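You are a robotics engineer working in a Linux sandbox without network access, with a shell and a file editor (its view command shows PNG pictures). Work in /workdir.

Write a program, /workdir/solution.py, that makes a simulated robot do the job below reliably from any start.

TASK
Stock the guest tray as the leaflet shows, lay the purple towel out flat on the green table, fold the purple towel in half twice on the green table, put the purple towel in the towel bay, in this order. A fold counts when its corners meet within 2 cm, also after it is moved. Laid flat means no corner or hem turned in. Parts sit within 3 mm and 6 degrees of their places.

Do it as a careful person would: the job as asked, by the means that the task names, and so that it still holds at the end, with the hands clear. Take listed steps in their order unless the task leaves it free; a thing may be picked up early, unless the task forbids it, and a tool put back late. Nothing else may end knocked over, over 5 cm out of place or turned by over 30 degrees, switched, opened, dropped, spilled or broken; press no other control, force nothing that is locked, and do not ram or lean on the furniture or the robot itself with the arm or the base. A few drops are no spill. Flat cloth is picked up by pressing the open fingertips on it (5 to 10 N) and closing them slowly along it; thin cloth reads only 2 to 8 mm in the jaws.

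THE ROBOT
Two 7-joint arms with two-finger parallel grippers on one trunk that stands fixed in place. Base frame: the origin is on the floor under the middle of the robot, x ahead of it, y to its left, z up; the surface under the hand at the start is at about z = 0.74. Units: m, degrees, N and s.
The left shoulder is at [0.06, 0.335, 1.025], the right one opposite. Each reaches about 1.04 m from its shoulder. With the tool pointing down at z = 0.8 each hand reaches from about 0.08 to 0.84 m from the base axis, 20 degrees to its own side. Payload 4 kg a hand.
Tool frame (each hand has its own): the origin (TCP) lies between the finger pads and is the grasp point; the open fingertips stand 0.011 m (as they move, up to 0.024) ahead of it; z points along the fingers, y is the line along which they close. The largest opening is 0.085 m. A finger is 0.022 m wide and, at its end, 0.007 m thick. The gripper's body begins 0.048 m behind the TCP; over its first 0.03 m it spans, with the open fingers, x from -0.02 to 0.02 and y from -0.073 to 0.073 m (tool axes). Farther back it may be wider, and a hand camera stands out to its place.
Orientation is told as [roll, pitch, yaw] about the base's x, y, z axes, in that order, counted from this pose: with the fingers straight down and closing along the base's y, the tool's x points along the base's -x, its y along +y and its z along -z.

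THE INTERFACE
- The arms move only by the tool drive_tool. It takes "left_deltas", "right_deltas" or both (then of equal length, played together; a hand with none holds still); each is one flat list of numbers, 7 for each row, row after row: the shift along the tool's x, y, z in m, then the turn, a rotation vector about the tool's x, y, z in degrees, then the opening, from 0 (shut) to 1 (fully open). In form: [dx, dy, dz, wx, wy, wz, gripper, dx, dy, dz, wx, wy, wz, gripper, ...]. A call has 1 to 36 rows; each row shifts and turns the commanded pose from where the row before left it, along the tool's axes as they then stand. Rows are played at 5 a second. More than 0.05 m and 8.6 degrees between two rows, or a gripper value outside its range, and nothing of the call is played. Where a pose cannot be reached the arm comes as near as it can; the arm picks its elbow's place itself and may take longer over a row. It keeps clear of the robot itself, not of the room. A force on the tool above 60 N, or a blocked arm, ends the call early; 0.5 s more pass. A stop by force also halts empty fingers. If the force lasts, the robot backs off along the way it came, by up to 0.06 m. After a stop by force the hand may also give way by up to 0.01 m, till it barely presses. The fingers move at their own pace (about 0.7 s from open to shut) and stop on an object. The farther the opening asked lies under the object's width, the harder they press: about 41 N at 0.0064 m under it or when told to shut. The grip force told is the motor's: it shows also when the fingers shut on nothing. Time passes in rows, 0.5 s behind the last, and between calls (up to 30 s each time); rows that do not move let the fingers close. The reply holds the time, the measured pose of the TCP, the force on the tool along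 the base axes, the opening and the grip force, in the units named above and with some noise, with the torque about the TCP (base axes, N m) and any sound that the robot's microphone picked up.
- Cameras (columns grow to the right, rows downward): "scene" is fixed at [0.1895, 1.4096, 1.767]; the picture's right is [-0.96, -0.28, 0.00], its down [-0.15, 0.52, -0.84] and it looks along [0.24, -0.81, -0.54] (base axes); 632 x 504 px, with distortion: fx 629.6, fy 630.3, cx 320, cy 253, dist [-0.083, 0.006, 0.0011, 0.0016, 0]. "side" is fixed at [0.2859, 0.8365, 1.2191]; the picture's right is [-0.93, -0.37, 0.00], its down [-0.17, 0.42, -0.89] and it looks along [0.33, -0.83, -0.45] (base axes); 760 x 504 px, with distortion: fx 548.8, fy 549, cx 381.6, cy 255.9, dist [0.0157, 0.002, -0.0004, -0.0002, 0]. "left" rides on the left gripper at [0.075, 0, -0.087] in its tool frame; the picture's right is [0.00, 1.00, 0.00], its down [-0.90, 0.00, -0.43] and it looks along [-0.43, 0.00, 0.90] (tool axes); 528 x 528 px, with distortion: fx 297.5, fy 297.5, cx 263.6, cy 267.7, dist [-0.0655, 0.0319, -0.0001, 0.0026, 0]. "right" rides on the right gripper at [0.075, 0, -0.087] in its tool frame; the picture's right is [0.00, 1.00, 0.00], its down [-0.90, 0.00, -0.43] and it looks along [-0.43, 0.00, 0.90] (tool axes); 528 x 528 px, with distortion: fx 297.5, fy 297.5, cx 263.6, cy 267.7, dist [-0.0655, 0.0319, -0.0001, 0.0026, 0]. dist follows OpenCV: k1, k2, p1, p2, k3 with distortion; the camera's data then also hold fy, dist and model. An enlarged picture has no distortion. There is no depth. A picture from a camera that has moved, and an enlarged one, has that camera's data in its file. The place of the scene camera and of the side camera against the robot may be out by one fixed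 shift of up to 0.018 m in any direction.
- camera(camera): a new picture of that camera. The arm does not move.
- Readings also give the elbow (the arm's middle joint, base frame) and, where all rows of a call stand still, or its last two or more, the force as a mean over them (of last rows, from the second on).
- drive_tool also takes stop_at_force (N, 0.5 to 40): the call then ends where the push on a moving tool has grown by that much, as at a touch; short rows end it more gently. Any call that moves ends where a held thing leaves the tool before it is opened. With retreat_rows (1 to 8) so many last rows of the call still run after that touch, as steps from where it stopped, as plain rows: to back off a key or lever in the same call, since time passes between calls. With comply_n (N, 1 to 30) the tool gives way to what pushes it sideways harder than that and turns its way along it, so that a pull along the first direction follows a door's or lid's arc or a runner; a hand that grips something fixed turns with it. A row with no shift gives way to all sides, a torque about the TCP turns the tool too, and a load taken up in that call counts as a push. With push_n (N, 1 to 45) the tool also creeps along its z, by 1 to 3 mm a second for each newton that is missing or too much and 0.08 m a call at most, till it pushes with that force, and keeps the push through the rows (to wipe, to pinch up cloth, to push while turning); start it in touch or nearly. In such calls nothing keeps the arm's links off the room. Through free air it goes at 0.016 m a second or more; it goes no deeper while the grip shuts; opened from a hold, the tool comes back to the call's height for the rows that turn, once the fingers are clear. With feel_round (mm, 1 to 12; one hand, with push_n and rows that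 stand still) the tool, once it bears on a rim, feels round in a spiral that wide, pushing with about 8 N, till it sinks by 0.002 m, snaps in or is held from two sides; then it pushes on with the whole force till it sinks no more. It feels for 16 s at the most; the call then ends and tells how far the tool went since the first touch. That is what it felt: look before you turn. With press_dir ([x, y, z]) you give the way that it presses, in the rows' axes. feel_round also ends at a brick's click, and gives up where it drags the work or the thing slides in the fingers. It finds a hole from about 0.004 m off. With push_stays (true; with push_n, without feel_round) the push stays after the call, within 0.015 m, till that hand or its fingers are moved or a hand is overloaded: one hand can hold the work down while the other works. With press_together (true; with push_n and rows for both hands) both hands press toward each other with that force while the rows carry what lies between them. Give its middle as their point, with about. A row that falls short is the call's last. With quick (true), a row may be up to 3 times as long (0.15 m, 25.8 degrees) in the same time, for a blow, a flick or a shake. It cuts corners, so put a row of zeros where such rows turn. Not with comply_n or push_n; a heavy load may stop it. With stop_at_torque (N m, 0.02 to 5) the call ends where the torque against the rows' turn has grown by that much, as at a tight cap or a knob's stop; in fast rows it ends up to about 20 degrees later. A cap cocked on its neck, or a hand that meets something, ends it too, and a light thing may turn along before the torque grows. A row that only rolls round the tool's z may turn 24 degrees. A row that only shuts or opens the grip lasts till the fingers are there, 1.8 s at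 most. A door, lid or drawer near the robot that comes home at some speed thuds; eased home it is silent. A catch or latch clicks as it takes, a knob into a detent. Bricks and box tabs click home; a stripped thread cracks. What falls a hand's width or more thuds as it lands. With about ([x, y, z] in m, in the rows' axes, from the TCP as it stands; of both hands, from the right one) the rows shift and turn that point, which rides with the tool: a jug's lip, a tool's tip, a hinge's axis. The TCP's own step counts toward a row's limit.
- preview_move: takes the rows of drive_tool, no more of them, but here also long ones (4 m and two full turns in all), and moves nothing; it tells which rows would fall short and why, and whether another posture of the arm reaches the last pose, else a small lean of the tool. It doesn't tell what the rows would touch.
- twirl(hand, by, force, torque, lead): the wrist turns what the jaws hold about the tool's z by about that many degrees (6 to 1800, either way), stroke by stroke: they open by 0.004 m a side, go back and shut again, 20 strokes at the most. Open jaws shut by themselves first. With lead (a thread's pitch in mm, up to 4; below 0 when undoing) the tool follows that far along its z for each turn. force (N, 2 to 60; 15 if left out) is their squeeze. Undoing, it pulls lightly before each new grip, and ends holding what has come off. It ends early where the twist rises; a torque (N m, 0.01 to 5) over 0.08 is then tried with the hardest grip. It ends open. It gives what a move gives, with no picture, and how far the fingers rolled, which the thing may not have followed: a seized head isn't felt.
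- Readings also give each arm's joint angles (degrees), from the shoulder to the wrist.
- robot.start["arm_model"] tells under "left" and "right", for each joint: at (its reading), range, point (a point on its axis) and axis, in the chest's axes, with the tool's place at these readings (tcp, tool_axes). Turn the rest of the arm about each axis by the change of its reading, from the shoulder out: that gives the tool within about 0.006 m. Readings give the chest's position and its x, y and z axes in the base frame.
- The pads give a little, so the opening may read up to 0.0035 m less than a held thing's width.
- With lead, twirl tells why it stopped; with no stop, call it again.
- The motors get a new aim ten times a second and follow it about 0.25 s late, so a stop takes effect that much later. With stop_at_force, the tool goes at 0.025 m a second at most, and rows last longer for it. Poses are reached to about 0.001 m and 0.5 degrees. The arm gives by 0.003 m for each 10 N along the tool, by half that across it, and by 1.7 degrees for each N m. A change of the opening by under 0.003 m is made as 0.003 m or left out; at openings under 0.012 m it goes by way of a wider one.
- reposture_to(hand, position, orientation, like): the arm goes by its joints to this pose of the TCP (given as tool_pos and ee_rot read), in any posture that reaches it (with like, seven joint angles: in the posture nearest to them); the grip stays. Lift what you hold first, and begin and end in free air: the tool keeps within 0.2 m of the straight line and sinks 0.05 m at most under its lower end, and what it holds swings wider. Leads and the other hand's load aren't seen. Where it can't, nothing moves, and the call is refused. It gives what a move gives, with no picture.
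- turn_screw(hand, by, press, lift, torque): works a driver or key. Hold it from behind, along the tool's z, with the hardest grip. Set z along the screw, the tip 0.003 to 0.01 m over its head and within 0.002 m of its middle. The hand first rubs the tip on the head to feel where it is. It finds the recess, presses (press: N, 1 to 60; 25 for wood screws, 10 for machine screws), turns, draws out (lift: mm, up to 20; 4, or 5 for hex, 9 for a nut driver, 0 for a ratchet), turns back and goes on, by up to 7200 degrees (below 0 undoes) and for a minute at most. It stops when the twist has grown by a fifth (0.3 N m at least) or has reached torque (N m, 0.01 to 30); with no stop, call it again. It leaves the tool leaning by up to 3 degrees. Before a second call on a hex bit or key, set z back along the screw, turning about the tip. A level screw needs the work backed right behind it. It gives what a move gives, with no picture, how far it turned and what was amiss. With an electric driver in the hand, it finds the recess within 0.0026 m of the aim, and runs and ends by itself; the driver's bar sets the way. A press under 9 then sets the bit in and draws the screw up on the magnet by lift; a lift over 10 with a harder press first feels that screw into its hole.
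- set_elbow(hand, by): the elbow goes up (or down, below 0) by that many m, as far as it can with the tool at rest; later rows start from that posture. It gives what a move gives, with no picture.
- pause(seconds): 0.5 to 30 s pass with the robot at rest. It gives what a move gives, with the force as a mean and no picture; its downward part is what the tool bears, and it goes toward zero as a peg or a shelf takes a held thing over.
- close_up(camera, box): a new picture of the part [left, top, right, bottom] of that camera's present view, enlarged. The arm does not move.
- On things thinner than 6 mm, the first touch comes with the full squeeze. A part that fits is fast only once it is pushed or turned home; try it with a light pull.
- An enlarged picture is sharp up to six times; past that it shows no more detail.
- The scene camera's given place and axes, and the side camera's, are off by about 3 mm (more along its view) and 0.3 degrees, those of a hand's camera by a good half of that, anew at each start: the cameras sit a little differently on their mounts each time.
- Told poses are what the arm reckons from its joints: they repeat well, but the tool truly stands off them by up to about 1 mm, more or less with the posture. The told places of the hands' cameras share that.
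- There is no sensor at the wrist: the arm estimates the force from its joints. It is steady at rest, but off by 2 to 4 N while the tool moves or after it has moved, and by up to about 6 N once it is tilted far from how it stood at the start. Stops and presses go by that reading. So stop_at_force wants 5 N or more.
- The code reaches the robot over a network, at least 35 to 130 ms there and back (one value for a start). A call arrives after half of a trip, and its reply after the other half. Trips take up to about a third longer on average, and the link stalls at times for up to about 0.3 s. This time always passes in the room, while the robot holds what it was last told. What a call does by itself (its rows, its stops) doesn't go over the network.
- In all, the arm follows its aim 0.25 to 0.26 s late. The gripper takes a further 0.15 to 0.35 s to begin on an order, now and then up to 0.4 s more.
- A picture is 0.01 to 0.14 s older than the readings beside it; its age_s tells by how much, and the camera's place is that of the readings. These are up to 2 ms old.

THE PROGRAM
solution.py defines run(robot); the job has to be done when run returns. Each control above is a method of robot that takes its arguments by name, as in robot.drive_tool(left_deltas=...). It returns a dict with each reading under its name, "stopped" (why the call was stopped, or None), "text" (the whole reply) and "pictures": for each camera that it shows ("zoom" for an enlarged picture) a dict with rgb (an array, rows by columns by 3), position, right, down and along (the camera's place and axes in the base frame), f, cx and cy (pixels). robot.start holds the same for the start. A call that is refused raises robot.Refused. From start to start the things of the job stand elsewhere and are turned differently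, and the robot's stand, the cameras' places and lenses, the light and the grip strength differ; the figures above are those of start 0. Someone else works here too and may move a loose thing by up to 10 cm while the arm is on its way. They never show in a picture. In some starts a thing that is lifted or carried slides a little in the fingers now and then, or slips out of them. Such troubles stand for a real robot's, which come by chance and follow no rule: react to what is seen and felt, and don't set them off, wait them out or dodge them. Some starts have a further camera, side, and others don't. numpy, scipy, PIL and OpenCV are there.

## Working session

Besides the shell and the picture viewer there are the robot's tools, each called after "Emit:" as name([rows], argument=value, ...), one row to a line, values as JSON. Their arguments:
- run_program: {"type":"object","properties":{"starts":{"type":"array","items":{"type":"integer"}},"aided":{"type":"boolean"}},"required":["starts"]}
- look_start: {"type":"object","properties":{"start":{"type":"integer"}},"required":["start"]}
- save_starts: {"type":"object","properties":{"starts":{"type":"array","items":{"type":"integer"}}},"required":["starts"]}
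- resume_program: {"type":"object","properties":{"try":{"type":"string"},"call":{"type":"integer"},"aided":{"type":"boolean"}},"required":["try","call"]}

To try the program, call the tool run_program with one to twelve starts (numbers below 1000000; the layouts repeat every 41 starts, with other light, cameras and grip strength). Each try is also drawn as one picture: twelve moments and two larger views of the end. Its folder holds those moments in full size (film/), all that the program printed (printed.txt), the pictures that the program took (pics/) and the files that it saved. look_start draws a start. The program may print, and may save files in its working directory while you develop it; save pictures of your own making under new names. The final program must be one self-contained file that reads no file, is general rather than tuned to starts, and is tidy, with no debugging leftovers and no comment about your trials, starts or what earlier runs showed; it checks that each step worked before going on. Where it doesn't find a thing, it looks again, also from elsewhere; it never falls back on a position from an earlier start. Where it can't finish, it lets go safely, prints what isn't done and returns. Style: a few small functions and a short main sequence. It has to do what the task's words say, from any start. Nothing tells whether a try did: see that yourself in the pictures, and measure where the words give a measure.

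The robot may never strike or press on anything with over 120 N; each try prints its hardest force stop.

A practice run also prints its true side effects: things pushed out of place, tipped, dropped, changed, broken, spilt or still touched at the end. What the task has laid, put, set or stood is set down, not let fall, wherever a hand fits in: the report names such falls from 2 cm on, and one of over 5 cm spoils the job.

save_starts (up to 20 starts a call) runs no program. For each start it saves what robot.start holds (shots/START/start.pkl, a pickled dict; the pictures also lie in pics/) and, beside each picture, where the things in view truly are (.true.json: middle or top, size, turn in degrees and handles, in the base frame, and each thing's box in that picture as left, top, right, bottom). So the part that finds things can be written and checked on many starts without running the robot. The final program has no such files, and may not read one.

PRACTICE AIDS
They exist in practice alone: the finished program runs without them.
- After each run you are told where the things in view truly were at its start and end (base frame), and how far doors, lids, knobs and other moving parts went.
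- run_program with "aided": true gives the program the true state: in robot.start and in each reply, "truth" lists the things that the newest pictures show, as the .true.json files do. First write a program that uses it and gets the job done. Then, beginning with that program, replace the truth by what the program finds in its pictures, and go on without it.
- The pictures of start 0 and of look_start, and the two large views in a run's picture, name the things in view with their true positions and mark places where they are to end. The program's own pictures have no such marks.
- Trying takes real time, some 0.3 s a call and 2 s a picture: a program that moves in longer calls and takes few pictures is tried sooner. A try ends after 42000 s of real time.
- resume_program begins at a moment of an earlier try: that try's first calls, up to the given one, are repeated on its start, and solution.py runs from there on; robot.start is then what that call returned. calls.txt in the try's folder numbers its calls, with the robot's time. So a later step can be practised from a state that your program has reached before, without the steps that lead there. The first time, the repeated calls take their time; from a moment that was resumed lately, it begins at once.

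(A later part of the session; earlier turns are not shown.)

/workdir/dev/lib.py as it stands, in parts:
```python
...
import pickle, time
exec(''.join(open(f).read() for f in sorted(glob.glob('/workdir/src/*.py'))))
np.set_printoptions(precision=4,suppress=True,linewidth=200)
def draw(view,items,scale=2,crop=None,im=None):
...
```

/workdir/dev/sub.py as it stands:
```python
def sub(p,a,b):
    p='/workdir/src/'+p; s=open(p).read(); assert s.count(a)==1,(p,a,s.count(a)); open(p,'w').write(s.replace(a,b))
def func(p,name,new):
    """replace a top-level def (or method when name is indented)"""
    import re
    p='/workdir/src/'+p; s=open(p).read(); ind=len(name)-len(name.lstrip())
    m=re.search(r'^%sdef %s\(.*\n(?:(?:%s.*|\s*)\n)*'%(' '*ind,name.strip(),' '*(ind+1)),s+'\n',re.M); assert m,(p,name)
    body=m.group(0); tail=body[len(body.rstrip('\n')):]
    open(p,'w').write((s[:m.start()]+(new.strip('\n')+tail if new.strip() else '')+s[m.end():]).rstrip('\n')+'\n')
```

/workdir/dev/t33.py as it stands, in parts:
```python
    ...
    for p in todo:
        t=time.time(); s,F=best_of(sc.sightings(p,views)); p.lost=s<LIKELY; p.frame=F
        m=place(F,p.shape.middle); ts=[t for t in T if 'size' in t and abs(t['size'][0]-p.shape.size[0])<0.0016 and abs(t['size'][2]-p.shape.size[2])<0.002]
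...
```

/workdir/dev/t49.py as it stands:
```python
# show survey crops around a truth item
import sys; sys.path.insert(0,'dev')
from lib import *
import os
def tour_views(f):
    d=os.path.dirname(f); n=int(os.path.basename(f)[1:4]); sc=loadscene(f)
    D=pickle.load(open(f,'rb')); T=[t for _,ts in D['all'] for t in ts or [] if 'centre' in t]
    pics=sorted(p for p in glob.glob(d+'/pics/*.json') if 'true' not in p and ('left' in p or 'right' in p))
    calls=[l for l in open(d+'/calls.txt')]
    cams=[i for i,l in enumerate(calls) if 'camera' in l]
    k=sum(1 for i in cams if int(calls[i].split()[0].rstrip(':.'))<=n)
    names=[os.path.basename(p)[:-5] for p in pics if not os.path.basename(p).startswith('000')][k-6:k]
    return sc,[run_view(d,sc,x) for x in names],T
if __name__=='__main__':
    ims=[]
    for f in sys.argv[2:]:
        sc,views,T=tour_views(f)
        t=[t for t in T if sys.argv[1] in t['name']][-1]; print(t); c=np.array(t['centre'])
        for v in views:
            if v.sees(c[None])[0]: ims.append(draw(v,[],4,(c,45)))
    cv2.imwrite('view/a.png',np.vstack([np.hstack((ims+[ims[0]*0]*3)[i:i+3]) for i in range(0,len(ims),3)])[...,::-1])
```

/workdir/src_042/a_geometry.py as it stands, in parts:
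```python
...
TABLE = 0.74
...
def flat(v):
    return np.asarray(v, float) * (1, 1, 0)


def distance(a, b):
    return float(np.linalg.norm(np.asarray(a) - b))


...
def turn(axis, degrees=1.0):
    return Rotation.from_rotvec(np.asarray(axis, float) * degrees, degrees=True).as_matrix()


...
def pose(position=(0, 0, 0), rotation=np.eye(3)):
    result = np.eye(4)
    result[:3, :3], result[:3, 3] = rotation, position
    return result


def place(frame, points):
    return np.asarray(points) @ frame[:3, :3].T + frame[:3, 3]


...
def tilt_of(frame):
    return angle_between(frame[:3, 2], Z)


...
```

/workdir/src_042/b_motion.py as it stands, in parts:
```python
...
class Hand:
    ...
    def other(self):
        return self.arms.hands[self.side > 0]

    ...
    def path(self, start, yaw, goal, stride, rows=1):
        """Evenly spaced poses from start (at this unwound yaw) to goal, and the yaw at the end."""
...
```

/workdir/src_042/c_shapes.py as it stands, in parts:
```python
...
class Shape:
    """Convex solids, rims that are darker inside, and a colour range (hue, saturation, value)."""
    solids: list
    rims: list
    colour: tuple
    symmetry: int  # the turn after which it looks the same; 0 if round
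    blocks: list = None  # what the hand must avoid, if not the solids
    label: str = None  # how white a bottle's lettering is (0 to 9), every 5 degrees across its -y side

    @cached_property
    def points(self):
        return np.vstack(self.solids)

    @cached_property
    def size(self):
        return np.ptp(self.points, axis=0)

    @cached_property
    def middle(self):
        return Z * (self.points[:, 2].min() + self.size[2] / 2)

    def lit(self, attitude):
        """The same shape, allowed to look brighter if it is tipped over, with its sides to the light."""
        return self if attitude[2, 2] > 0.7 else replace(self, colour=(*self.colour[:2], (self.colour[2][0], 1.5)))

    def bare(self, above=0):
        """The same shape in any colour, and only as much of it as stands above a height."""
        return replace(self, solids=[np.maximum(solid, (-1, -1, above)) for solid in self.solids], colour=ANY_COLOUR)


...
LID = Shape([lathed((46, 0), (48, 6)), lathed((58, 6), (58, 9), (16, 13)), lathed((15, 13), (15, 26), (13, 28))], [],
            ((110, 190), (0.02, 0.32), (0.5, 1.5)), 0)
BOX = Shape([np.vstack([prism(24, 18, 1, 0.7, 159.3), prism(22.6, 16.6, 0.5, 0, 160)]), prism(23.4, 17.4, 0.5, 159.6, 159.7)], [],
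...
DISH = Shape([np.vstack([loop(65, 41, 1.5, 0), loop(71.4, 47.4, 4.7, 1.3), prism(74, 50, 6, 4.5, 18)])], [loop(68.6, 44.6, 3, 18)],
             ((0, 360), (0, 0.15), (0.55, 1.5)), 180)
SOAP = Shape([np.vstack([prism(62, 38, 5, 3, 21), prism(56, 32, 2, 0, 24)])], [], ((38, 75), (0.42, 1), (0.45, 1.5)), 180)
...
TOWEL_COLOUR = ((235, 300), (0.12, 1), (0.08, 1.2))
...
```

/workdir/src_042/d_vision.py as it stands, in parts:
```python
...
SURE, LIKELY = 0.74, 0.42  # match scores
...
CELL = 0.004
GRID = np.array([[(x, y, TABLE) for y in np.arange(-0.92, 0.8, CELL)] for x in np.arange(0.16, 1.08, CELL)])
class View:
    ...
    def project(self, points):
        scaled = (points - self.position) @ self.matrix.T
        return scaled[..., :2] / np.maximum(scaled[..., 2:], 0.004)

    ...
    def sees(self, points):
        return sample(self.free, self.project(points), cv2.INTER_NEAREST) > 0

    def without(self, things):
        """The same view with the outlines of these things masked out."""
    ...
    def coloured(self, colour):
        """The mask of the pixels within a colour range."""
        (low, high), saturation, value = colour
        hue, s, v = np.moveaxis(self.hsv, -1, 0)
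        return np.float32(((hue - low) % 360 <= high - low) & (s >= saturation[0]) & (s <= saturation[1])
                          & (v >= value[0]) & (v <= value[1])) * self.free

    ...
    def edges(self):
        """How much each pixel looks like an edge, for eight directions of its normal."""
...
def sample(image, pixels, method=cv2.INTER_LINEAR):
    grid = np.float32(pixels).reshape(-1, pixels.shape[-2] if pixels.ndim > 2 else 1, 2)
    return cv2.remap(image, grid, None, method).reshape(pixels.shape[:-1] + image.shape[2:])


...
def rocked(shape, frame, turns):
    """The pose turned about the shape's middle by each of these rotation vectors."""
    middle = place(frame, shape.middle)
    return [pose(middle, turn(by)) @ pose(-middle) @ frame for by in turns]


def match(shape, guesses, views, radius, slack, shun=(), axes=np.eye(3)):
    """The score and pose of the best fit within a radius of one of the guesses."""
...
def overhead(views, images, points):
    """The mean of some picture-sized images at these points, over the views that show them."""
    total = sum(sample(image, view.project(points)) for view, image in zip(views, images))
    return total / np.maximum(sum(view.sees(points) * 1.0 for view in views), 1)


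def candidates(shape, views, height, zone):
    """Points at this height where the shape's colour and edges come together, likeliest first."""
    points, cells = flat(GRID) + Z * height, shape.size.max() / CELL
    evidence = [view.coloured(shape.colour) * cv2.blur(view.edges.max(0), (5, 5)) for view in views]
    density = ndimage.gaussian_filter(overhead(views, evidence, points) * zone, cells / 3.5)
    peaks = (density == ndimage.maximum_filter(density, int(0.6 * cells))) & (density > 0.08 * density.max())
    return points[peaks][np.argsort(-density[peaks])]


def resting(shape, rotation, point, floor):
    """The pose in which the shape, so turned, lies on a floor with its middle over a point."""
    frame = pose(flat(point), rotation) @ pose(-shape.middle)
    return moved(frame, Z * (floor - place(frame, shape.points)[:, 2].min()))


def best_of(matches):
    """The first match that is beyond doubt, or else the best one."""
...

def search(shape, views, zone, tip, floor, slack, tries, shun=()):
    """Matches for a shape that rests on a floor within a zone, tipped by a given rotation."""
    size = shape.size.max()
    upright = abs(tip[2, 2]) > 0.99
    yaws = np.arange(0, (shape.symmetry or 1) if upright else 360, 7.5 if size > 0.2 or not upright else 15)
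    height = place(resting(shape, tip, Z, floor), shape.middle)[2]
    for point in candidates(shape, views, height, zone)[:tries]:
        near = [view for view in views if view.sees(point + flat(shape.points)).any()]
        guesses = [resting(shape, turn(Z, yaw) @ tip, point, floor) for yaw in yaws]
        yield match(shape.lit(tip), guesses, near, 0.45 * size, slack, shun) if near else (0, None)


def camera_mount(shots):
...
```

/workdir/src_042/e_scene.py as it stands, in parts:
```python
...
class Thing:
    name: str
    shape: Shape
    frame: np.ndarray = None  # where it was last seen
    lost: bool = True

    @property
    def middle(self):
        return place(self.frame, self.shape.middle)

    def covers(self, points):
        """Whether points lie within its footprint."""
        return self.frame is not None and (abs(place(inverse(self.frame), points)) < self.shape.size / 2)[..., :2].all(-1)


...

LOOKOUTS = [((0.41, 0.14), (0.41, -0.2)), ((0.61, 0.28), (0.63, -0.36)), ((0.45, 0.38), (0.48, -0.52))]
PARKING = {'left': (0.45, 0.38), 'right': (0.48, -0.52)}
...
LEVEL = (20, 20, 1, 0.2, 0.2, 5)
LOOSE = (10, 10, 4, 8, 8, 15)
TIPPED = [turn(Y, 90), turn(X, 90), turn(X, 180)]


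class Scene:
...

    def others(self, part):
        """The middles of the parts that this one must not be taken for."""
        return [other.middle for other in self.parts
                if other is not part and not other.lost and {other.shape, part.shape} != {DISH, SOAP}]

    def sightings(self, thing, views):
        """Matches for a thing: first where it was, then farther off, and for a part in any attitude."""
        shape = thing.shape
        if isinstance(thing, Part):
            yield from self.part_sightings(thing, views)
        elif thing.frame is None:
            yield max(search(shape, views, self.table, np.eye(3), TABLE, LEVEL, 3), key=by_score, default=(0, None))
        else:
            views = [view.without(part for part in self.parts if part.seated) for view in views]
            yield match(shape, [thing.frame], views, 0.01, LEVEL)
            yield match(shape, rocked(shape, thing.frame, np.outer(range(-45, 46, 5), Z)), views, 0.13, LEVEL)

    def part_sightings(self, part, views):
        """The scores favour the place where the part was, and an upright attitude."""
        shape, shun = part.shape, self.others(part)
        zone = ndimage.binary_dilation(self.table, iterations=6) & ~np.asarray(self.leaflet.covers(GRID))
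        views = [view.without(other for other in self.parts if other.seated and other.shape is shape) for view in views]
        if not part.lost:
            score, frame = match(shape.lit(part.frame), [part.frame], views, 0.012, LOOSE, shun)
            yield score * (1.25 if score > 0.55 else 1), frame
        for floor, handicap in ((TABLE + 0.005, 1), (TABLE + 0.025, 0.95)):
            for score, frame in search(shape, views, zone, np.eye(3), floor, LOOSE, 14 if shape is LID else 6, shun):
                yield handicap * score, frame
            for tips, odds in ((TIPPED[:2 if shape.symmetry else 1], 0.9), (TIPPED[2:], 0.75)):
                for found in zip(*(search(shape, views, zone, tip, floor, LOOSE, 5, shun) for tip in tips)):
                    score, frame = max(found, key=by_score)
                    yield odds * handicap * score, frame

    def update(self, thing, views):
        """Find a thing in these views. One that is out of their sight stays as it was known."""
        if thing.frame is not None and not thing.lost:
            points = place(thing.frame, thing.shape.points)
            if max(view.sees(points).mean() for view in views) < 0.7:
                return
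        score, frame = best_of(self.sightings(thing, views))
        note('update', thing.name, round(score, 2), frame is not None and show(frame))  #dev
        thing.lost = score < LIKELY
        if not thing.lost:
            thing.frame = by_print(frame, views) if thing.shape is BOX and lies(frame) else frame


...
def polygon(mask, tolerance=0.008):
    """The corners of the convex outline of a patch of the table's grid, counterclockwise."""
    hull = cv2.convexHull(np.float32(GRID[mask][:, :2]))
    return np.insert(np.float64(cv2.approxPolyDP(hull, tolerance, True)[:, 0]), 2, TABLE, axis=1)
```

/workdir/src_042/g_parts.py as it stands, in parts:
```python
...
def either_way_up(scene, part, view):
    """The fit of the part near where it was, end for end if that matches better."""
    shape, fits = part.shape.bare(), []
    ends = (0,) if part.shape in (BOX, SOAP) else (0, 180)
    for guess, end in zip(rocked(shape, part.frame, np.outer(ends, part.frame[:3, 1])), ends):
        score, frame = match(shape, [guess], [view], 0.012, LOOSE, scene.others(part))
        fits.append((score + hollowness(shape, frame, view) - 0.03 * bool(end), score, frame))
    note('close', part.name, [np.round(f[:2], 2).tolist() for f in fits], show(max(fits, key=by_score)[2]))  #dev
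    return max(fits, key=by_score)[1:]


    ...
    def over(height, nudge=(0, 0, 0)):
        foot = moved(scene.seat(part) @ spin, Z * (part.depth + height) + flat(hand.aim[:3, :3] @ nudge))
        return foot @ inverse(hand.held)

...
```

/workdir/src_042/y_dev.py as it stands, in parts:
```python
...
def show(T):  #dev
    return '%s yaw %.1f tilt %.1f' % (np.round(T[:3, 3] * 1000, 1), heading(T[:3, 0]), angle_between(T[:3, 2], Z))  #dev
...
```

View /workdir/view/a.png

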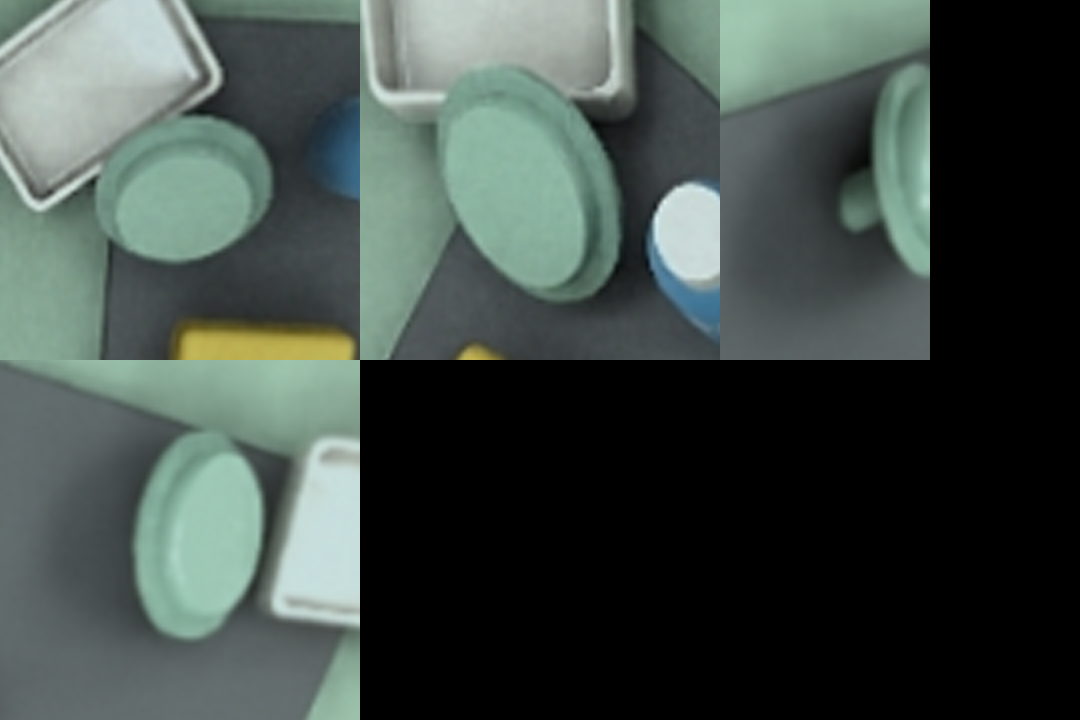

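```bash
cd /workdir && cat > dev/e9.py <<'EOF'
import sys; sys.path.insert(0,'dev')
from sub import *
sub('c_shapes.py','''every 5 degrees across its -y side
''','''every 5 degrees across its -y side
    topple: float = 90  # its tilt when it has fallen over
''')
sub('c_shapes.py','''    def lit(self, attitude):''','''    @property
    def sides(self):
        """The attitudes in which it lies when it has fallen over."""
        return [turn(Y, self.topple)] + [turn(X, 90)] * bool(self.symmetry)

    def lit(self, attitude):''')
sub('c_shapes.py',"((110, 190), (0.02, 0.32), (0.5, 1.5)), 0)","((110, 190), (0.02, 0.32), (0.5, 1.5)), 0, topple=142)")
sub('e_scene.py',"TIPPED = [turn(Y, 90), turn(X, 90), turn(X, 180)]\n","")
sub('e_scene.py',"((TIPPED[:2 if shape.symmetry else 1], 0.9), (TIPPED[2:], 0.75))","((shape.sides, 0.9), ([turn(X, 180)], 0.75))")
sub('f_planning.py',"TIPPED[:2 if shape.symmetry else 1]","shape.sides")
EOF
python3 dev/e9.py && time python3 dev/t33.py runs/042_start22/s065.pkl runs/042_start29/s094.pkl runs/042_start29/s107.pkl runs/042_start23/s048.pkl; grep -n "update\|Trouble\|INJECT" runs/042_start23/log.txt | grep -v "update \(tray\|board\|tooth\|soap\|sham\|body\|lid\)" | cut -c1-150 | head -40
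```

```text
042_start22/s065.pkl lid 0.45 379mm t129/142 17s !!! | tooth 0.84 2mm t1/0 0s | tooth 0.81 1mm t0/0 0s | soap  0.75 2mm t3/7 1s | soap 0.94 1mm t3/0 0s | shamp 0.72 1mm t0/0 3s | body  0.72 1mm t0/0 3s
042_start29/s094.pkl lid 0.53 61mm t148/142 14s !!! | tooth 0.73 1mm t1/0 23s | tooth 0.81 1mm t0/0 0s | soap  0.64 32mm t104/0 11s !!! | soap 0.91 1mm t2/0 0s | shamp 0.82 1mm t1/0 0s | body  0.80 2mm t0/0 0s
042_start29/s107.pkl lid 0.49 718mm t151/142 16s !!! | tooth 0.82 2mm t0/0 0s | tooth 0.81 2mm t0/0 0s | soap  0.82 3mm t4/0 1s | soap 0.92 2mm t2/0 0s | shamp 0.74 1mm t0/0 3s | body  0.62 1mm t0/0 3s
042_start23/s048.pkl cup 0.29 287mm t89/64 16s !!! | lid 0.83 2mm t1/0 2s | tooth 0.79 2mm t0/0 0s | tooth 0.79 2mm t2/0 0s | soap  0.81 2mm t2/0 1s | soap 0.92 3mm t9/11 1s | shamp 0.76 3mm t0/0 0s | body  0.77 2mm t0/0 0s
3:[14 30 118] update cup 0.76 [604.6 423.  744.9] yaw 6.2 tilt 2.9
11:[15 30 155] update cup 1.02 [608.2 425.1 743.1] yaw 5.0 tilt 1.0
23:[34 84 370] INJECT slip cup row 11 [ 627.1 -200.5  792.7] yaw -4.4 tilt 0.7
24:[34 84 370] Trouble: Trouble('injected slip')
34:[48 106 474] update cup 0.27 [ 535.8 -177.9  774.7] yaw -74.2 tilt 93.5
35:[49 106 526] update cup 0.38 [410.1 410.1 793.5] yaw -152.1 tilt 91.6
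36:[49 106 526] Trouble: Trouble('the cup is not to be seen')
46:[61 143 593] update cup 0.46 [ 619.6 -197.5  776.7] yaw -108.0 tilt 90.7
47:[62 143 628] Trouble: Trouble('neither hand can get at the cup')
57:[74 171 691] update cup 0.3 [430.9 447.8 776. ] yaw 25.8 tilt 93.7
58:[75 171 747] update cup 0.45 [452.1 217.6 773.9] yaw 90.3 tilt 91.9
62:[78 201 788] Trouble: Trouble('the cup is no longer where it was')
72:[93 224 868] update cup 0.27 [436.2 320.3 767.5] yaw 133.7 tilt 84.0
73:[94 224 918] update cup 0.42 [588.1 243.4 762.8] yaw 4.6 tilt 72.8
77:[96 251 953] Trouble: Trouble('the cup is no longer where it was')
87:[110 271 1039] update cup 0.24 [ 520.7 -200.7  774.5] yaw -36.3 tilt 89.6
88:[111 271 1103] update cup 0.37 [359.1 427.6 767.4] yaw -20.8 tilt 83.2
89:[111 271 1103] Trouble: Trouble('the cup is not to be seen')
99:[123 306 1175] update cup 0.51 [ 619.8 -202.   787.6] yaw -7.7 tilt 78.2
136:[174 410 1554] INJECT slip lid row 13 [514.8 226.7 807.7] yaw -3.6 tilt 0.2
137:[174 410 1554] Trouble: Trouble('injected slip')
267:[355 774 3035] INJECT slip shampoo row 13 [585.8  96.7 806.7] yaw -11.6 tilt 0.4
268:[355 774 3035] Trouble: Trouble('injected slip')
real	1m58.687s
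user	1m45.279s
sys	0m3.081s
```

```bash
cd /workdir && cat > dev/t50.py <<'EOF'
import sys; sys.path.insert(0,'dev')
from t49 import *
for f in sys.argv[3:]:
    sc,views,T=tour_views(f); p=[p for p in sc.parts if sys.argv[1] in p.name][0]
    t=[t for t in T if sys.argv[2] in t['name']][-1]; c=np.array(t['centre']); shape=p.shape; print(f,t)
    zone = ndimage.binary_dilation(sc.table, iterations=6) & ~np.asarray(sc.leaflet.covers(GRID))
    for name,vs in (('plain',views),('masked',[v.without(o for o in sc.parts if o is not p and not o.lost) for v in views])):
        C=candidates(shape,vs,c[2],zone); d=np.linalg.norm(C-c,axis=1); print(name,len(C),'rank',d.argmin(),round(d.min(),3), 'nearer than 15cm & better:',(d[:d.argmin()]<0.15).sum())
        tip=turn(Y,t['tilt']); near=[v for v in vs if v.sees(c+flat(shape.points)).any()]
        t0=time.time(); g=[pose(c,turn(Z,y)@tip)@pose(-shape.middle) for y in np.arange(0,360,7.5)]
        s,F=match(shape.lit(tip),g,near,0.02,LOOSE); print('  true place',round(s,2),show(F),place(F,shape.middle)-c,len(near),round(time.time()-t0,1), 'bare',round(match(shape.bare(),[F],near,0.004,LOOSE)[0],2))
    cv2.imwrite('view/b%d.png'%sys.argv[3:].index(f),np.hstack([draw(v,[(shape,F)],4,(c,60)) for v in near])[...,::-1])
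EOF
python3 dev/t50.py lid lid runs/042_start22/s065.pkl runs/042_start29/s094.pkl runs/042_start29/s107.pkl;  python3 dev/t50.py cup "rinsing cup" runs/042_start23/s048.pkl
```

```text
runs/042_start22/s065.pkl {'name': 'green cup lid', 'centre': [0.367, 0.176, 0.762], 'size': [0.057, 0.057, 0.028], 'yaw': 1.0, 'tilt': 142, 'foot_top_z': [0.732, 0.792]}
plain 87 rank 1 0.059 nearer than 15cm & better: 1
  true place 0.76 [375.11 174.91 772.85] yaw -11.61 tilt 142.30 [-0.0004 -0.0002 -0.0002] 2 0.6 bare 0.76
masked 90 rank 18 0.029 nearer than 15cm & better: 2
  true place 0.79 [374.91 174.77 773.26] yaw 5.91 tilt 142.63 [-0.0005 -0.0003  0.0001] 2 0.5 bare 0.8
runs/042_start29/s094.pkl {'name': 'green cup lid', 'centre': [0.336, 0.382, 0.762], 'size': [0.057, 0.057, 0.028], 'yaw': -132.0, 'tilt': 142, 'foot_top_z': [0.727, 0.796]}
plain 63 rank 0 0.093 nearer than 15cm & better: 0
  true place 0.76 [331.73 388.7  772.56] yaw 123.43 tilt 143.23 [-0.0001 -0.0006 -0.0007] 2 0.4 bare 0.75
masked 63 rank 6 0.029 nearer than 15cm & better: 0
  true place 0.74 [331.74 388.74 772.65] yaw 123.27 tilt 143.43 [-0.0001 -0.0005 -0.0006] 2 0.7 bare 0.74
runs/042_start29/s107.pkl {'name': 'green cup lid', 'centre': [0.336, 0.382, 0.762], 'size': [0.057, 0.057, 0.028], 'yaw': -132.0, 'tilt': 142, 'foot_top_z': [0.727, 0.796]}
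plain 62 rank 2 0.061 nearer than 15cm & better: 1
  true place 0.75 [331.14 388.73 772.25] yaw 120.85 tilt 143.31 [-0.0009 -0.0006 -0.001 ] 3 0.6 bare 0.75
masked 60 rank 3 0.029 nearer than 15cm & better: 0
  true place 0.74 [331.15 388.72 772.31] yaw 123.76 tilt 143.35 [-0.0009 -0.0006 -0.0009] 3 0.7 bare 0.74
runs/042_start23/s048.pkl {'name': 'green rinsing cup', 'centre': [0.654, -0.203, 0.794], 'size': [0.056, 0.056, 0.075], 'yaw': -101.0, 'tilt': 64, 'foot_top_z': [0.75, 0.838]}
plain 14 rank 10 0.034 nearer than 15cm & better: 1
  true place 0.74 [ 619.08 -197.91  780.81] yaw -14.16 tilt 66.40 [-0.0009  0.0002  0.0018] 3 1.1 bare 0.74
masked 13 rank 9 0.034 nearer than 15cm & better: 1
  true place 0.74 [ 619.08 -197.91  780.81] yaw -14.16 tilt 66.40 [-0.0009  0.0002  0.0018] 3 0.4 bare 0.74
```

View /workdir/view/b0.png

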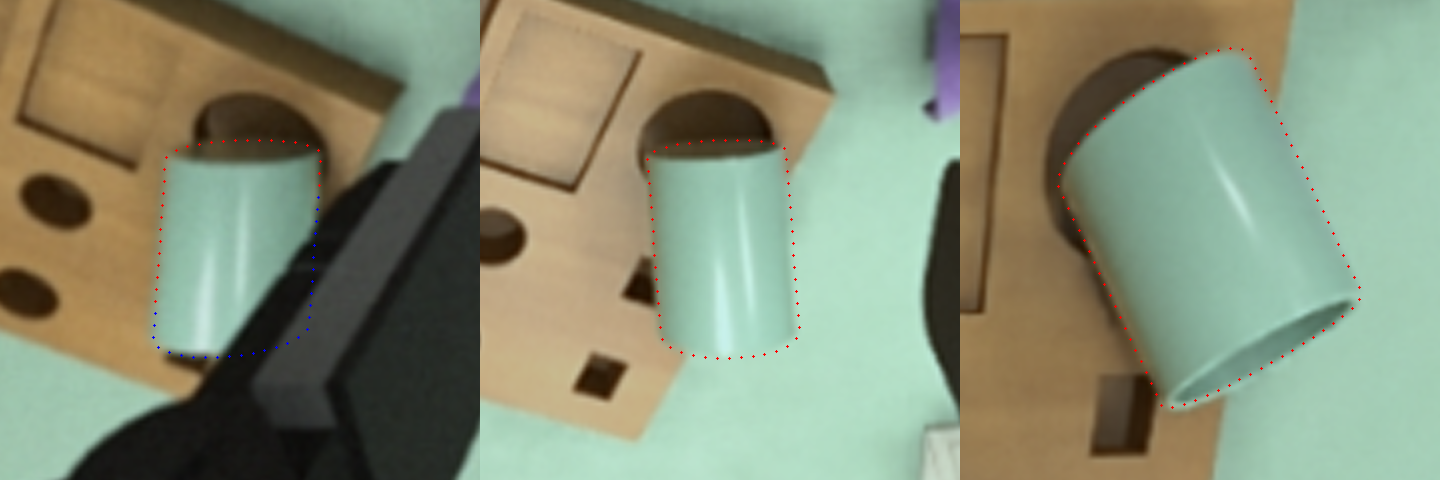

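```bash
cd /workdir && cat > dev/t51.py <<'EOF'
import sys; sys.path.insert(0,'dev')
from t49 import *
def unexplained(sc,view,p):
    v=view.without(o for o in [*sc.parts,sc.leaflet,*sc.holders] if o is not p and o.frame is not None and (not o.lost or o.name=='holder'))
    e=v.edges.max(0)
    m=cv2.dilate(v.coloured(TOWEL_COLOUR),np.ones((11,11),np.uint8))
    for t in (sc.tray,sc.board):
        for s in t.shape.solids:
            cv2.polylines(m,[cv2.convexHull(np.int32(v.project(place(t.frame,s))))],True,1,11)
    cv2.polylines(m,[np.int32(v.project(polygon(sc.table)))],True,1,17) if 0 else 0
    return v,e*(m==0)
cases=[('lid','lid','runs/042_start22/s065.pkl'),('lid','lid','runs/042_start29/s094.pkl'),('cup','rinsing cup','runs/042_start23/s048.pkl'),('cup','rinsing cup',sorted(glob.glob('runs/036_start27/s0*.pkl'))[1]),('lid','lid',[f for f in sorted(glob.glob('runs/042_start25/s*.pkl')) if int(f[-7:-4])>96][0])]
rows=[]
for a,b,f in cases:
    sc,views,T=tour_views(f); p=[p for p in sc.parts if a in p.name][0]
    t=[t for t in T if b in t['name']][-1]; c=np.array(t['centre']); shape=p.shape.lit(turn(Y,t['tilt'])); print(f,t)
    zone = ndimage.binary_dilation(sc.table, iterations=6) & ~np.asarray(sc.leaflet.covers(GRID))
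    pts=flat(GRID)+Z*c[2]; cells=shape.size.max()/CELL
    U=[unexplained(sc,v,p) for v in views]
    row=[]
    for mode in (0,1,2):
        if mode==0: ev=[v.coloured(shape.colour)*cv2.blur(v.edges.max(0),(5,5)) for v in views]
        elif mode==1: ev=[v.coloured(shape.colour)*cv2.blur(e,(5,5)) for v,e in U]
        else: ev=[v.coloured(shape.colour)*cv2.blur(np.maximum(e-0.5,0),(5,5)) for v,e in U]
        o=overhead(views,ev,pts)*zone; den=ndimage.gaussian_filter(o,cells/3)
        peaks=(den==ndimage.maximum_filter(den,int(0.6*cells)))&(den>0.08*den.max()); C=pts[peaks][np.argsort(-den[peaks])]
        d=np.linalg.norm(C-c,axis=1); print('  ',mode,len(C),'rank',d.argmin(),round(d.min(),3))
        im=cv2.cvtColor(np.uint8(np.clip(o/np.percentile(o,99.9),0,1)*255),cv2.COLOR_GRAY2BGR); ij=((c-GRID[0,0])/CELL).astype(int); cv2.circle(im,(int(ij[1]),int(ij[0])),14,(0,0,255),1)
        row.append(im[::-1,::-1])
    rows.append(np.hstack(row))
cv2.imwrite('view/a.png',np.vstack(rows))
EOF
python3 dev/t51.py
```

```text
runs/042_start22/s065.pkl {'name': 'green cup lid', 'centre': [0.367, 0.176, 0.762], 'size': [0.057, 0.057, 0.028], 'yaw': 1.0, 'tilt': 142, 'foot_top_z': [0.732, 0.792]}
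   0 66 rank 0 0.061
   1 66 rank 23 0.008
   2 49 rank 26 0.008
runs/042_start29/s094.pkl {'name': 'green cup lid', 'centre': [0.336, 0.382, 0.762], 'size': [0.057, 0.057, 0.028], 'yaw': -132.0, 'tilt': 142, 'foot_top_z': [0.727, 0.796]}
   0 50 rank 0 0.09
   1 51 rank 5 0.002
   2 38 rank 4 0.002
runs/042_start23/s048.pkl {'name': 'green rinsing cup', 'centre': [0.654, -0.203, 0.794], 'size': [0.056, 0.056, 0.075], 'yaw': -101.0, 'tilt': 64, 'foot_top_z': [0.75, 0.838]}
   0 32 rank 0 0.014
   1 27 rank 0 0.006
   2 25 rank 0 0.015
runs/036_start27/s029.pkl {'name': 'green rinsing cup', 'centre': [0.228, 0.054, 0.767], 'size': [0.056, 0.056, 0.075], 'yaw': 64.0, 'tilt': 91, 'foot_top_z': [0.727, 0.808]}
   0 37 rank 0 0.028
   1 31 rank 0 0.028
   2 21 rank 0 0.03
runs/042_start25/s109.pkl {'name': 'green cup lid', 'centre': [0.289, -0.187, 0.754], 'size': [0.057, 0.057, 0.028], 'yaw': -87.0, 'tilt': 0, 'foot_top_z': [0.74, 0.768]}
   0 56 rank 1 0.008
   1 50 rank 0 0.008
   2 33 rank 0 0.008
```

View /workdir/view/a.png

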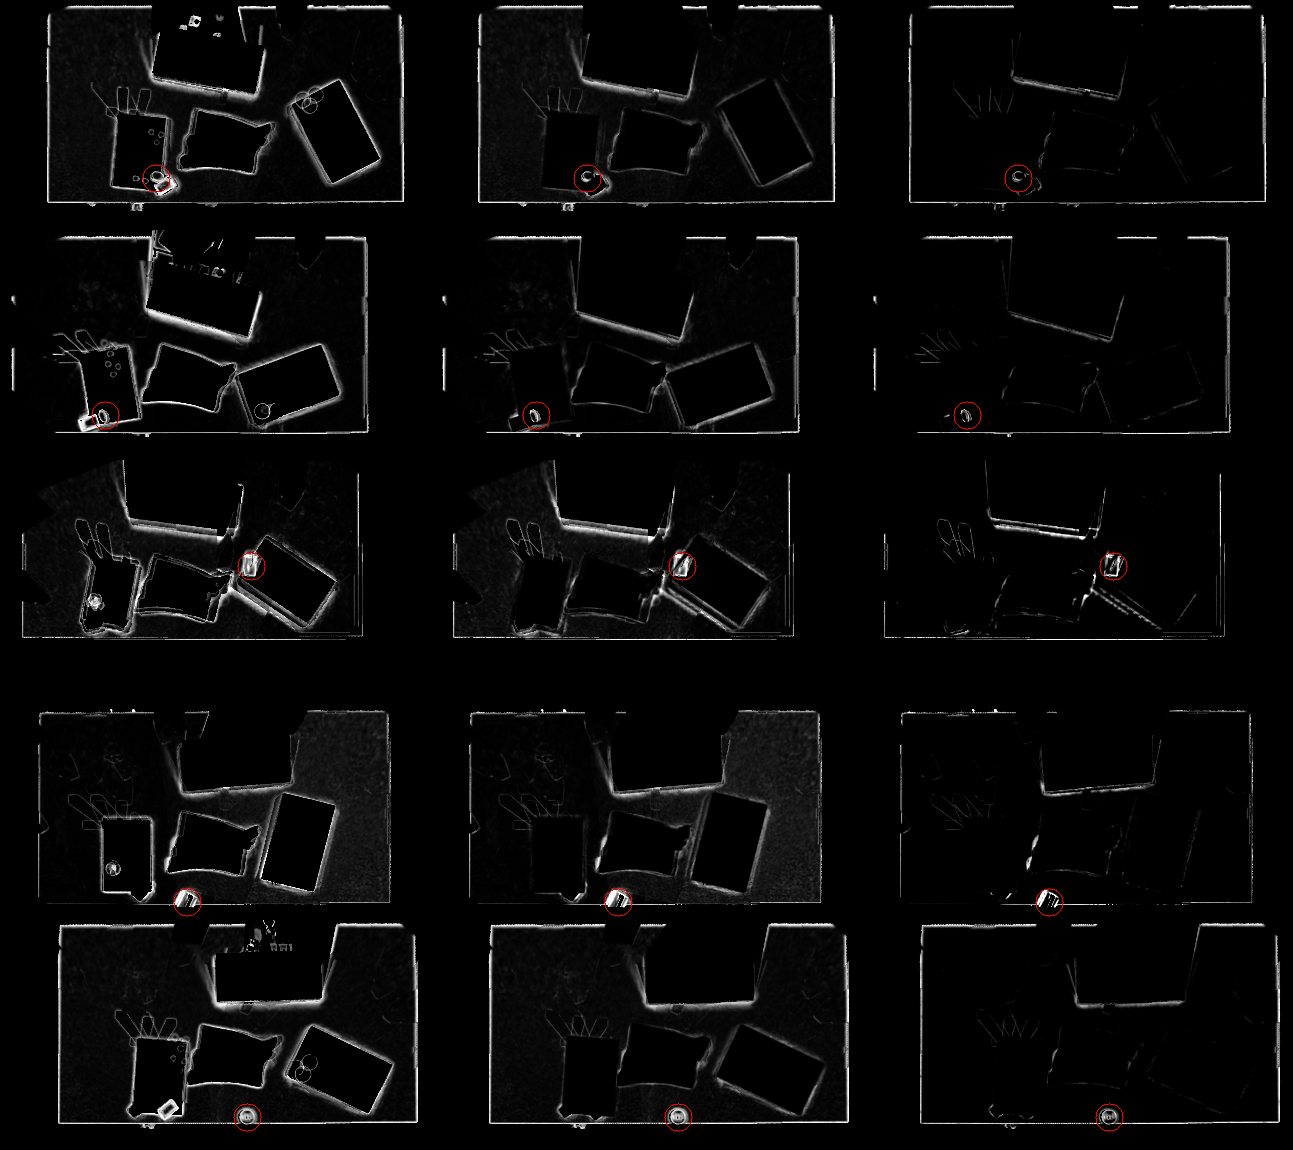

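```bash
cd /workdir && cat > dev/t52.py <<'EOF'
import sys; sys.path.insert(0,'dev')
from t49 import *
cases=[('lid','lid','runs/042_start22/s065.pkl'),('lid','lid','runs/042_start22/s083.pkl'),('lid','lid','runs/042_start29/s094.pkl'),('cup','rinsing cup','runs/042_start23/s048.pkl'),('cup','rinsing cup',sorted(glob.glob('runs/036_start27/s0*.pkl'))[1]),('lid','lid',[f for f in sorted(glob.glob('runs/042_start25/s*.pkl')) if int(f[-7:-4])>96][0])]
rows=[]
for a,b,f in cases:
    sc,views,T=tour_views(f); p=[p for p in sc.parts if a in p.name][0]
    t=[t for t in T if b in t['name']][-1]; c=np.array(t['centre']); shape=p.shape.lit(turn(Y,t['tilt'])); print(f,t['centre'])
    zone = ndimage.binary_dilation(sc.table, iterations=6) & ~np.asarray(sc.leaflet.covers(GRID))
    pts=flat(GRID)+Z*c[2]; cells=shape.size.max()/CELL
    views=[v.without(o for o in sc.parts if o is not p and not o.lost) for v in views]
    row=[]
    for mode in (0,1,2):
        t0=time.time(); tot=0
        for v in views:
            col=v.coloured(shape.colour); px=v.project(pts)
            d=np.array([cv2.GaussianBlur(sample(col*cv2.blur(e,(5,5)),px)*zone,(0,0),cells/3) for e in v.edges])
            tot=tot+(np.minimum(d[:4],d[4:]).max(0) if mode==0 else np.minimum(d[:4],d[4:]).mean(0) if mode==1 else d.min(0))
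        den=tot/np.maximum(cv2.GaussianBlur(sum(v.sees(pts)*1.0 for v in views),(0,0),cells/3),1)
        peaks=(den==ndimage.maximum_filter(den,int(0.6*cells)))&(den>0.08*den.max()); C=pts[peaks][np.argsort(-den[peaks])]
        d=np.linalg.norm(C-c,axis=1); print('  ',mode,len(C),'rank',d.argmin(),round(d.min(),3),round(time.time()-t0,2))
        im=cv2.cvtColor(np.uint8(np.clip(den/den.max(),0,1)*255),cv2.COLOR_GRAY2BGR); ij=((c-GRID[0,0])/CELL).astype(int); cv2.circle(im,(int(ij[1]),int(ij[0])),14,(0,0,255),1)
        row.append(im[::-1,::-1])
    rows.append(np.hstack(row))
cv2.imwrite('view/a.png',np.vstack(rows))
EOF
python3 dev/t52.py
```

```text
runs/042_start22/s065.pkl [0.367, 0.176, 0.762]
   0 106 rank 4 0.028 0.18
   1 93 rank 1 0.028 0.14
   2 83 rank 1 0.024 0.17
runs/042_start22/s083.pkl [0.367, 0.176, 0.762]
   0 96 rank 2 0.021 0.24
   1 78 rank 1 0.028 0.17
   2 81 rank 0 0.028 0.15
runs/042_start29/s094.pkl [0.336, 0.382, 0.762]
   0 71 rank 1 0.021 0.16
   1 62 rank 0 0.022 0.15
   2 33 rank 0 0.022 0.18
runs/042_start23/s048.pkl [0.654, -0.203, 0.794]
   0 47 rank 0 0.031 0.26
   1 34 rank 4 0.029 0.23
   2 38 rank 4 0.027 0.23
runs/036_start27/s029.pkl [0.228, 0.054, 0.767]
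   0 65 rank 0 0.031 0.44
   1 38 rank 0 0.034 0.27
   2 42 rank 0 0.033 0.23
runs/042_start25/s109.pkl [0.289, -0.187, 0.754]
   0 112 rank 0 0.011 0.15
   1 96 rank 0 0.015 0.14
   2 87 rank 0 0.019 0.13
```

```bash
cd /workdir && cat > dev/e10.py <<'EOF'
import sys; sys.path.insert(0,'dev')
from sub import *
func('d_vision.py','candidates','''
def candidates(shape, views, height, zone):
    """Points at this height where the shape's colour goes with edges that cross each other, likeliest first."""
    points, spread = flat(GRID) + Z * height, shape.size.max() / CELL / 2.7
    density = seen = 0
    for view in views:
        evidence = cv2.blur(np.dstack(view.edges), (5, 5)) * view.coloured(shape.colour)[..., None]
        by_direction = cv2.GaussianBlur(sample(evidence, view.project(points)) * zone[..., None], (0, 0), spread)
        density += np.minimum(by_direction[..., :4], by_direction[..., 4:]).sum(-1)
        seen += cv2.GaussianBlur(np.float32(view.sees(points)), (0, 0), spread)
    density /= np.maximum(seen, 1)
    peaks = (density == ndimage.maximum_filter(density, int(1.5 * spread))) & (density > 0.04 * density.max())
    return points[peaks][np.argsort(-density[peaks])]
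''')
func('d_vision.py','search','''
def search(shape, views, zone, tip, floor, slack, tries, shun=()):
    """Matches for a shape that rests on a floor within a zone, tipped by a given rotation."""
    shape, size = shape.lit(tip), shape.size.max()
    upright = abs(tip[2, 2]) > 0.99
    yaws = np.arange(0, (shape.symmetry or 1) if upright else 360, 7.5 if size > 0.1 else 15)
    height = place(resting(shape, tip, Z, floor), shape.middle)[2]
    for point in candidates(shape, views, height, zone)[:tries]:
        near = [view for view in views if view.sees(point + flat(shape.points)).any()]
        guesses = [resting(shape, turn(Z, yaw) @ tip, point, floor) for yaw in yaws]
        yield match(shape, guesses, near, min(0.6 * size, 0.03 + 0.35 * size), slack, shun) if near else (0, None)
''')
func('e_scene.py','    others','''
    def others(self, part):
        """The parts that this one must not be taken for."""
        return [other for other in self.parts if other is not part and not other.lost and {other.shape, part.shape} != {DISH, SOAP}]
''')
func('e_scene.py','    sightings','''
    def sightings(self, thing, views):
        """Matches for the tray or the board: first where it was, then farther off."""
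        shape = thing.shape
        if thing.frame is None:
            yield max(search(shape, views, self.table, np.eye(3), TABLE, LEVEL, 3), key=by_score, default=(0, None))
        else:
            views = [view.without(part for part in self.parts if part.seated) for view in views]
            yield match(shape, [thing.frame], views, 0.01, LEVEL)
            yield match(shape, rocked(shape, thing.frame, np.outer(range(-45, 46, 5), Z)), views, 0.13, LEVEL)
''')
func('e_scene.py','    part_sightings','''
    def find_part(self, part, views):
        """The best match for a part. Its score favours the place where the part was, and the likelier attitudes."""
        shape, others, best = part.shape, self.others(part), (0, None)
        shun = [other.middle for other in others]
        if not part.lost:
            score, frame = match(shape.lit(part.frame), [part.frame], views, 0.012, LOOSE, shun)
            best = score * (1.25 if score > 0.55 else 1), frame
        zone = ndimage.binary_dilation(self.table, iterations=6) & ~np.asarray(self.leaflet.covers(GRID))
        views = [view.without(others) for view in views]
        for odds, tips, floor in attitudes(shape):
            if best[0] < min(SURE, 0.82 * odds):
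                found = zip(*(search(shape, views, zone, tip, TABLE + floor, LOOSE, 8, shun) for tip in tips))
                score, frame = best_of(max(rivals, key=by_score) for rivals in found)
                best = max(best, (odds * score, frame), key=by_score)
        return best
''')
sub('e_scene.py',"score, frame = best_of(self.sightings(thing, views))","score, frame = self.find_part(thing, views) if isinstance(thing, Part) else best_of(self.sightings(thing, views))")
sub('e_scene.py','''LOOKOUTS = [''','''def attitudes(shape):
    """(odds, rotations, height of the floor) for the ways in which a part may stand, lie or lean, likeliest first."""
    ways = [(1, [np.eye(3)]), (0.9, shape.sides), (0.75, [turn(X, 180)])]
    ways += [(0.75, [turn(axis, tilt) for axis in ((Y, X) if shape.symmetry else (Y,))]) for tilt in (35, 60, 120)]
    floors = [(1, 0.005), (0.95, 0.025), (0.85, 0.015)]
    return sorted([(odds * less, tips, floor) for odds, tips in ways for less, floor in floors], key=by_score, reverse=True)


LOOKOUTS = [''')
sub('g_parts.py',"LOOSE, scene.others(part))","LOOSE, [other.middle for other in scene.others(part)])")
s=open('dev/t33.py').read().replace("s,F=best_of(sc.sightings(p,views))","s,F=sc.find_part(p,views)")
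open('dev/t33.py','w').write(s)
EOF
python3 dev/e10.py && time python3 dev/t33.py runs/042_start22/s065.pkl runs/042_start22/s083.pkl runs/042_start29/s094.pkl runs/042_start29/s107.pkl runs/042_start23/s048.pkl runs/042_start23/s061.pkl runs/042_start21/s15*.pkl
```

```text
042_start22/s065.pkl lid 0.56 9mm t143/142 55s !!! | tooth 0.84 2mm t0/0 1s | tooth 0.81 1mm t0/0 1s | soap  0.81 1mm t8/7 1s | soap 0.94 1mm t3/0 1s | shamp 0.72 1mm t0/0 1s | body  0.72 2mm t2/0 2s
042_start22/s083.pkl lid 0.55 5mm t141/142 47s | tooth 0.83 1mm t0/0 1s | tooth 0.81 1mm t0/0 1s | soap  0.81 2mm t9/7 1s | soap 0.95 1mm t3/0 1s | shamp 0.73 1mm t0/0 1s | body  0.74 1mm t0/0 0s
042_start29/s094.pkl lid 0.67 1mm t143/142 9s | tooth 0.72 1mm t1/0 23s | tooth 0.81 1mm t0/0 1s | soap  0.81 2mm t7/0 0s | soap 0.91 1mm t2/0 1s | shamp 0.82 1mm t0/0 0s | body  0.81 2mm t0/0 0s
042_start29/s107.pkl lid 0.68 1mm t143/142 17s | tooth 0.82 2mm t0/0 1s | tooth 0.83 2mm t0/0 1s | soap  0.81 2mm t1/0 1s | soap 0.92 2mm t3/0 1s | shamp 0.73 1mm t0/0 2s | body  0.62 1mm t0/0 5s
042_start23/s048.pkl cup 0.63 2mm t66/64 16s | lid 0.83 2mm t1/0 1s | tooth 0.79 2mm t0/0 1s | tooth 0.77 2mm t2/0 1s | soap  0.81 2mm t2/0 1s | soap 0.93 3mm t10/11 1s | shamp 0.78 3mm t0/0 0s | body  0.76 2mm t1/0 0s
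042_start23/s061.pkl cup 0.58 1mm t66/64 53s | lid 0.81 3mm t1/0 1s | tooth 0.80 2mm t0/0 1s | tooth 0.82 2mm t1/0 1s | soap  0.81 3mm t7/0 1s | soap 0.93 3mm t9/11 0s | shamp 0.79 2mm t0/0 0s | body  0.84 2mm t0/0 0s
042_start21/s152.pkl tooth 0.79 2mm t0/0 2s | tooth 0.76 8mm t90/90 12s | soap  0.85 2mm t8/7 1s | soap 0.94 3mm t2/0 1s | shamp 0.74 1mm t0/0 1s | body  0.72 1mm t1/0 2s
real	4m28.846s
user	3m58.617s
sys	0m5.551s
```

```bash
cd /workdir && cat > dev/t53.py <<'EOF'
# offline first survey from scratch
import sys; sys.path.insert(0,'dev')
from t49 import *
for f in sys.argv[1:]:
    try: sc,views,T=tour_views(f)
    except Exception as e: print(f,'ERR',repr(e)); continue
    old={t:t.frame for t in [sc.tray,sc.board,*sc.parts]}; out=[]
    for t in old: t.lost=True; t.frame=None
    for p in old:
        t0=time.time()
        s,F=sc.find_part(p,views) if isinstance(p,Part) else best_of(sc.sightings(p,views))
        p.lost=s<LIKELY; p.frame=F; m=p.middle
        ts=[t for t in T if 'size' in t and abs(t['size'][0]-p.shape.size[0])<0.0016 and abs(t['size'][2]-p.shape.size[2])<0.002]
        if ts and isinstance(p,Part):
            tt=min(ts,key=lambda t:distance(m,t['centre'])); e=distance(m,tt['centre'])*1000; tl=tt['tilt']
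        else: e=distance(m,place(old[p],p.shape.middle))*1000; tl=tilt_of(old[p])
        bad=e>6 or min(abs(tilt_of(F)-tl),abs(180-tilt_of(F)-tl) if tl>45 else 999)>15
        out.append('%s %.2f%s%s'%(p.name[:4],s,' %.0fs'%(time.time()-t0) if time.time()-t0>8 else '',' !!! %.0fmm t%.0f/%.0f'%(e,tilt_of(F),tl) if bad else ''))
    print(f[5:],' | '.join(out),flush=True)
EOF
python3 - <<'EOF' > /tmp/first.txt
import glob,re
seen={}
for d in sorted(glob.glob('/workdir/runs/03[5-7]_*')+glob.glob('/workdir/runs/04*')):
    s=sorted(glob.glob(d+'/s0*.pkl'))
    if s and int(s[0][-7:-4])<20: seen[d.split('start')[1]]=s[0][9:]
print(' '.join(seen.values()))
EOF
wc -w /tmp/first.txt; mkdir -p /tmp/w1 && cp -r src dev /tmp/w1/ && sed -i "s#/workdir/src#/tmp/w1/src#" /tmp/w1/dev/lib.py && sed -i "s#sys.path.insert(0,'dev')#sys.path.insert(0,'/tmp/w1/dev')#" /tmp/w1/dev/t49.py /tmp/w1/dev/t53.py && (OMP_NUM_THREADS=1 nohup python3 /tmp/w1/dev/t53.py $(cat /tmp/first.txt) > /tmp/first.out 2>&1 &); sleep 100; cat /tmp/first.out
```

```text
35 /tmp/first.txt
035_start0/s011.pkl tray 0.90 | boar 0.74 | cup 0.78 | lid 0.82 | toot 0.81 | toot 0.80 | soap 0.86 | soap 0.94 | sham 0.77 | body 0.74
036_start10/s011.pkl tray 0.87 | boar 0.69 | cup 0.77 | lid 0.81 | toot 0.81 | toot 0.79 | soap 0.81 | soap 0.93 | sham 0.73 | body 0.84
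035_start11/s011.pkl tray 0.89 | boar 0.74 | cup 0.81 | lid 0.82 | toot 0.82 | toot 0.81 | soap 0.85 | soap 0.94 | sham 0.77 | body 0.72
035_start13/s011.pkl tray 0.87 | boar 0.77 | cup 0.74 | lid 0.83 | toot 0.83 | toot 0.81 | soap 0.84 | soap 0.94 | sham 0.82 | body 0.68
036_start15/s011.pkl tray 0.85 | boar 0.69 | cup 0.84 !!! 6mm t9/0 | lid 0.83 | toot 0.80 | toot 0.79 | soap 0.81 | soap 0.94 | sham 0.78 | body 0.78
035_start20/s011.pkl tray 0.88 | boar 0.73 | cup 0.83 | lid 0.83 | toot 0.80 | toot 0.79 | soap 0.84 | soap 0.94 | sham 0.78 | body 0.74
036_start24/s011.pkl tray 0.88 | boar 0.74 | cup 0.81 | lid 0.82 | toot 0.85 | toot 0.78 | soap 0.83 | soap 0.94 | sham 0.71 | body 0.82
036_start2/s011.pkl tray 0.89 | boar 0.75 | cup 0.79 | lid 0.82 | toot 0.82 | toot 0.82 | soap 0.81 | soap 0.92 | sham 0.77 | body 0.79
```

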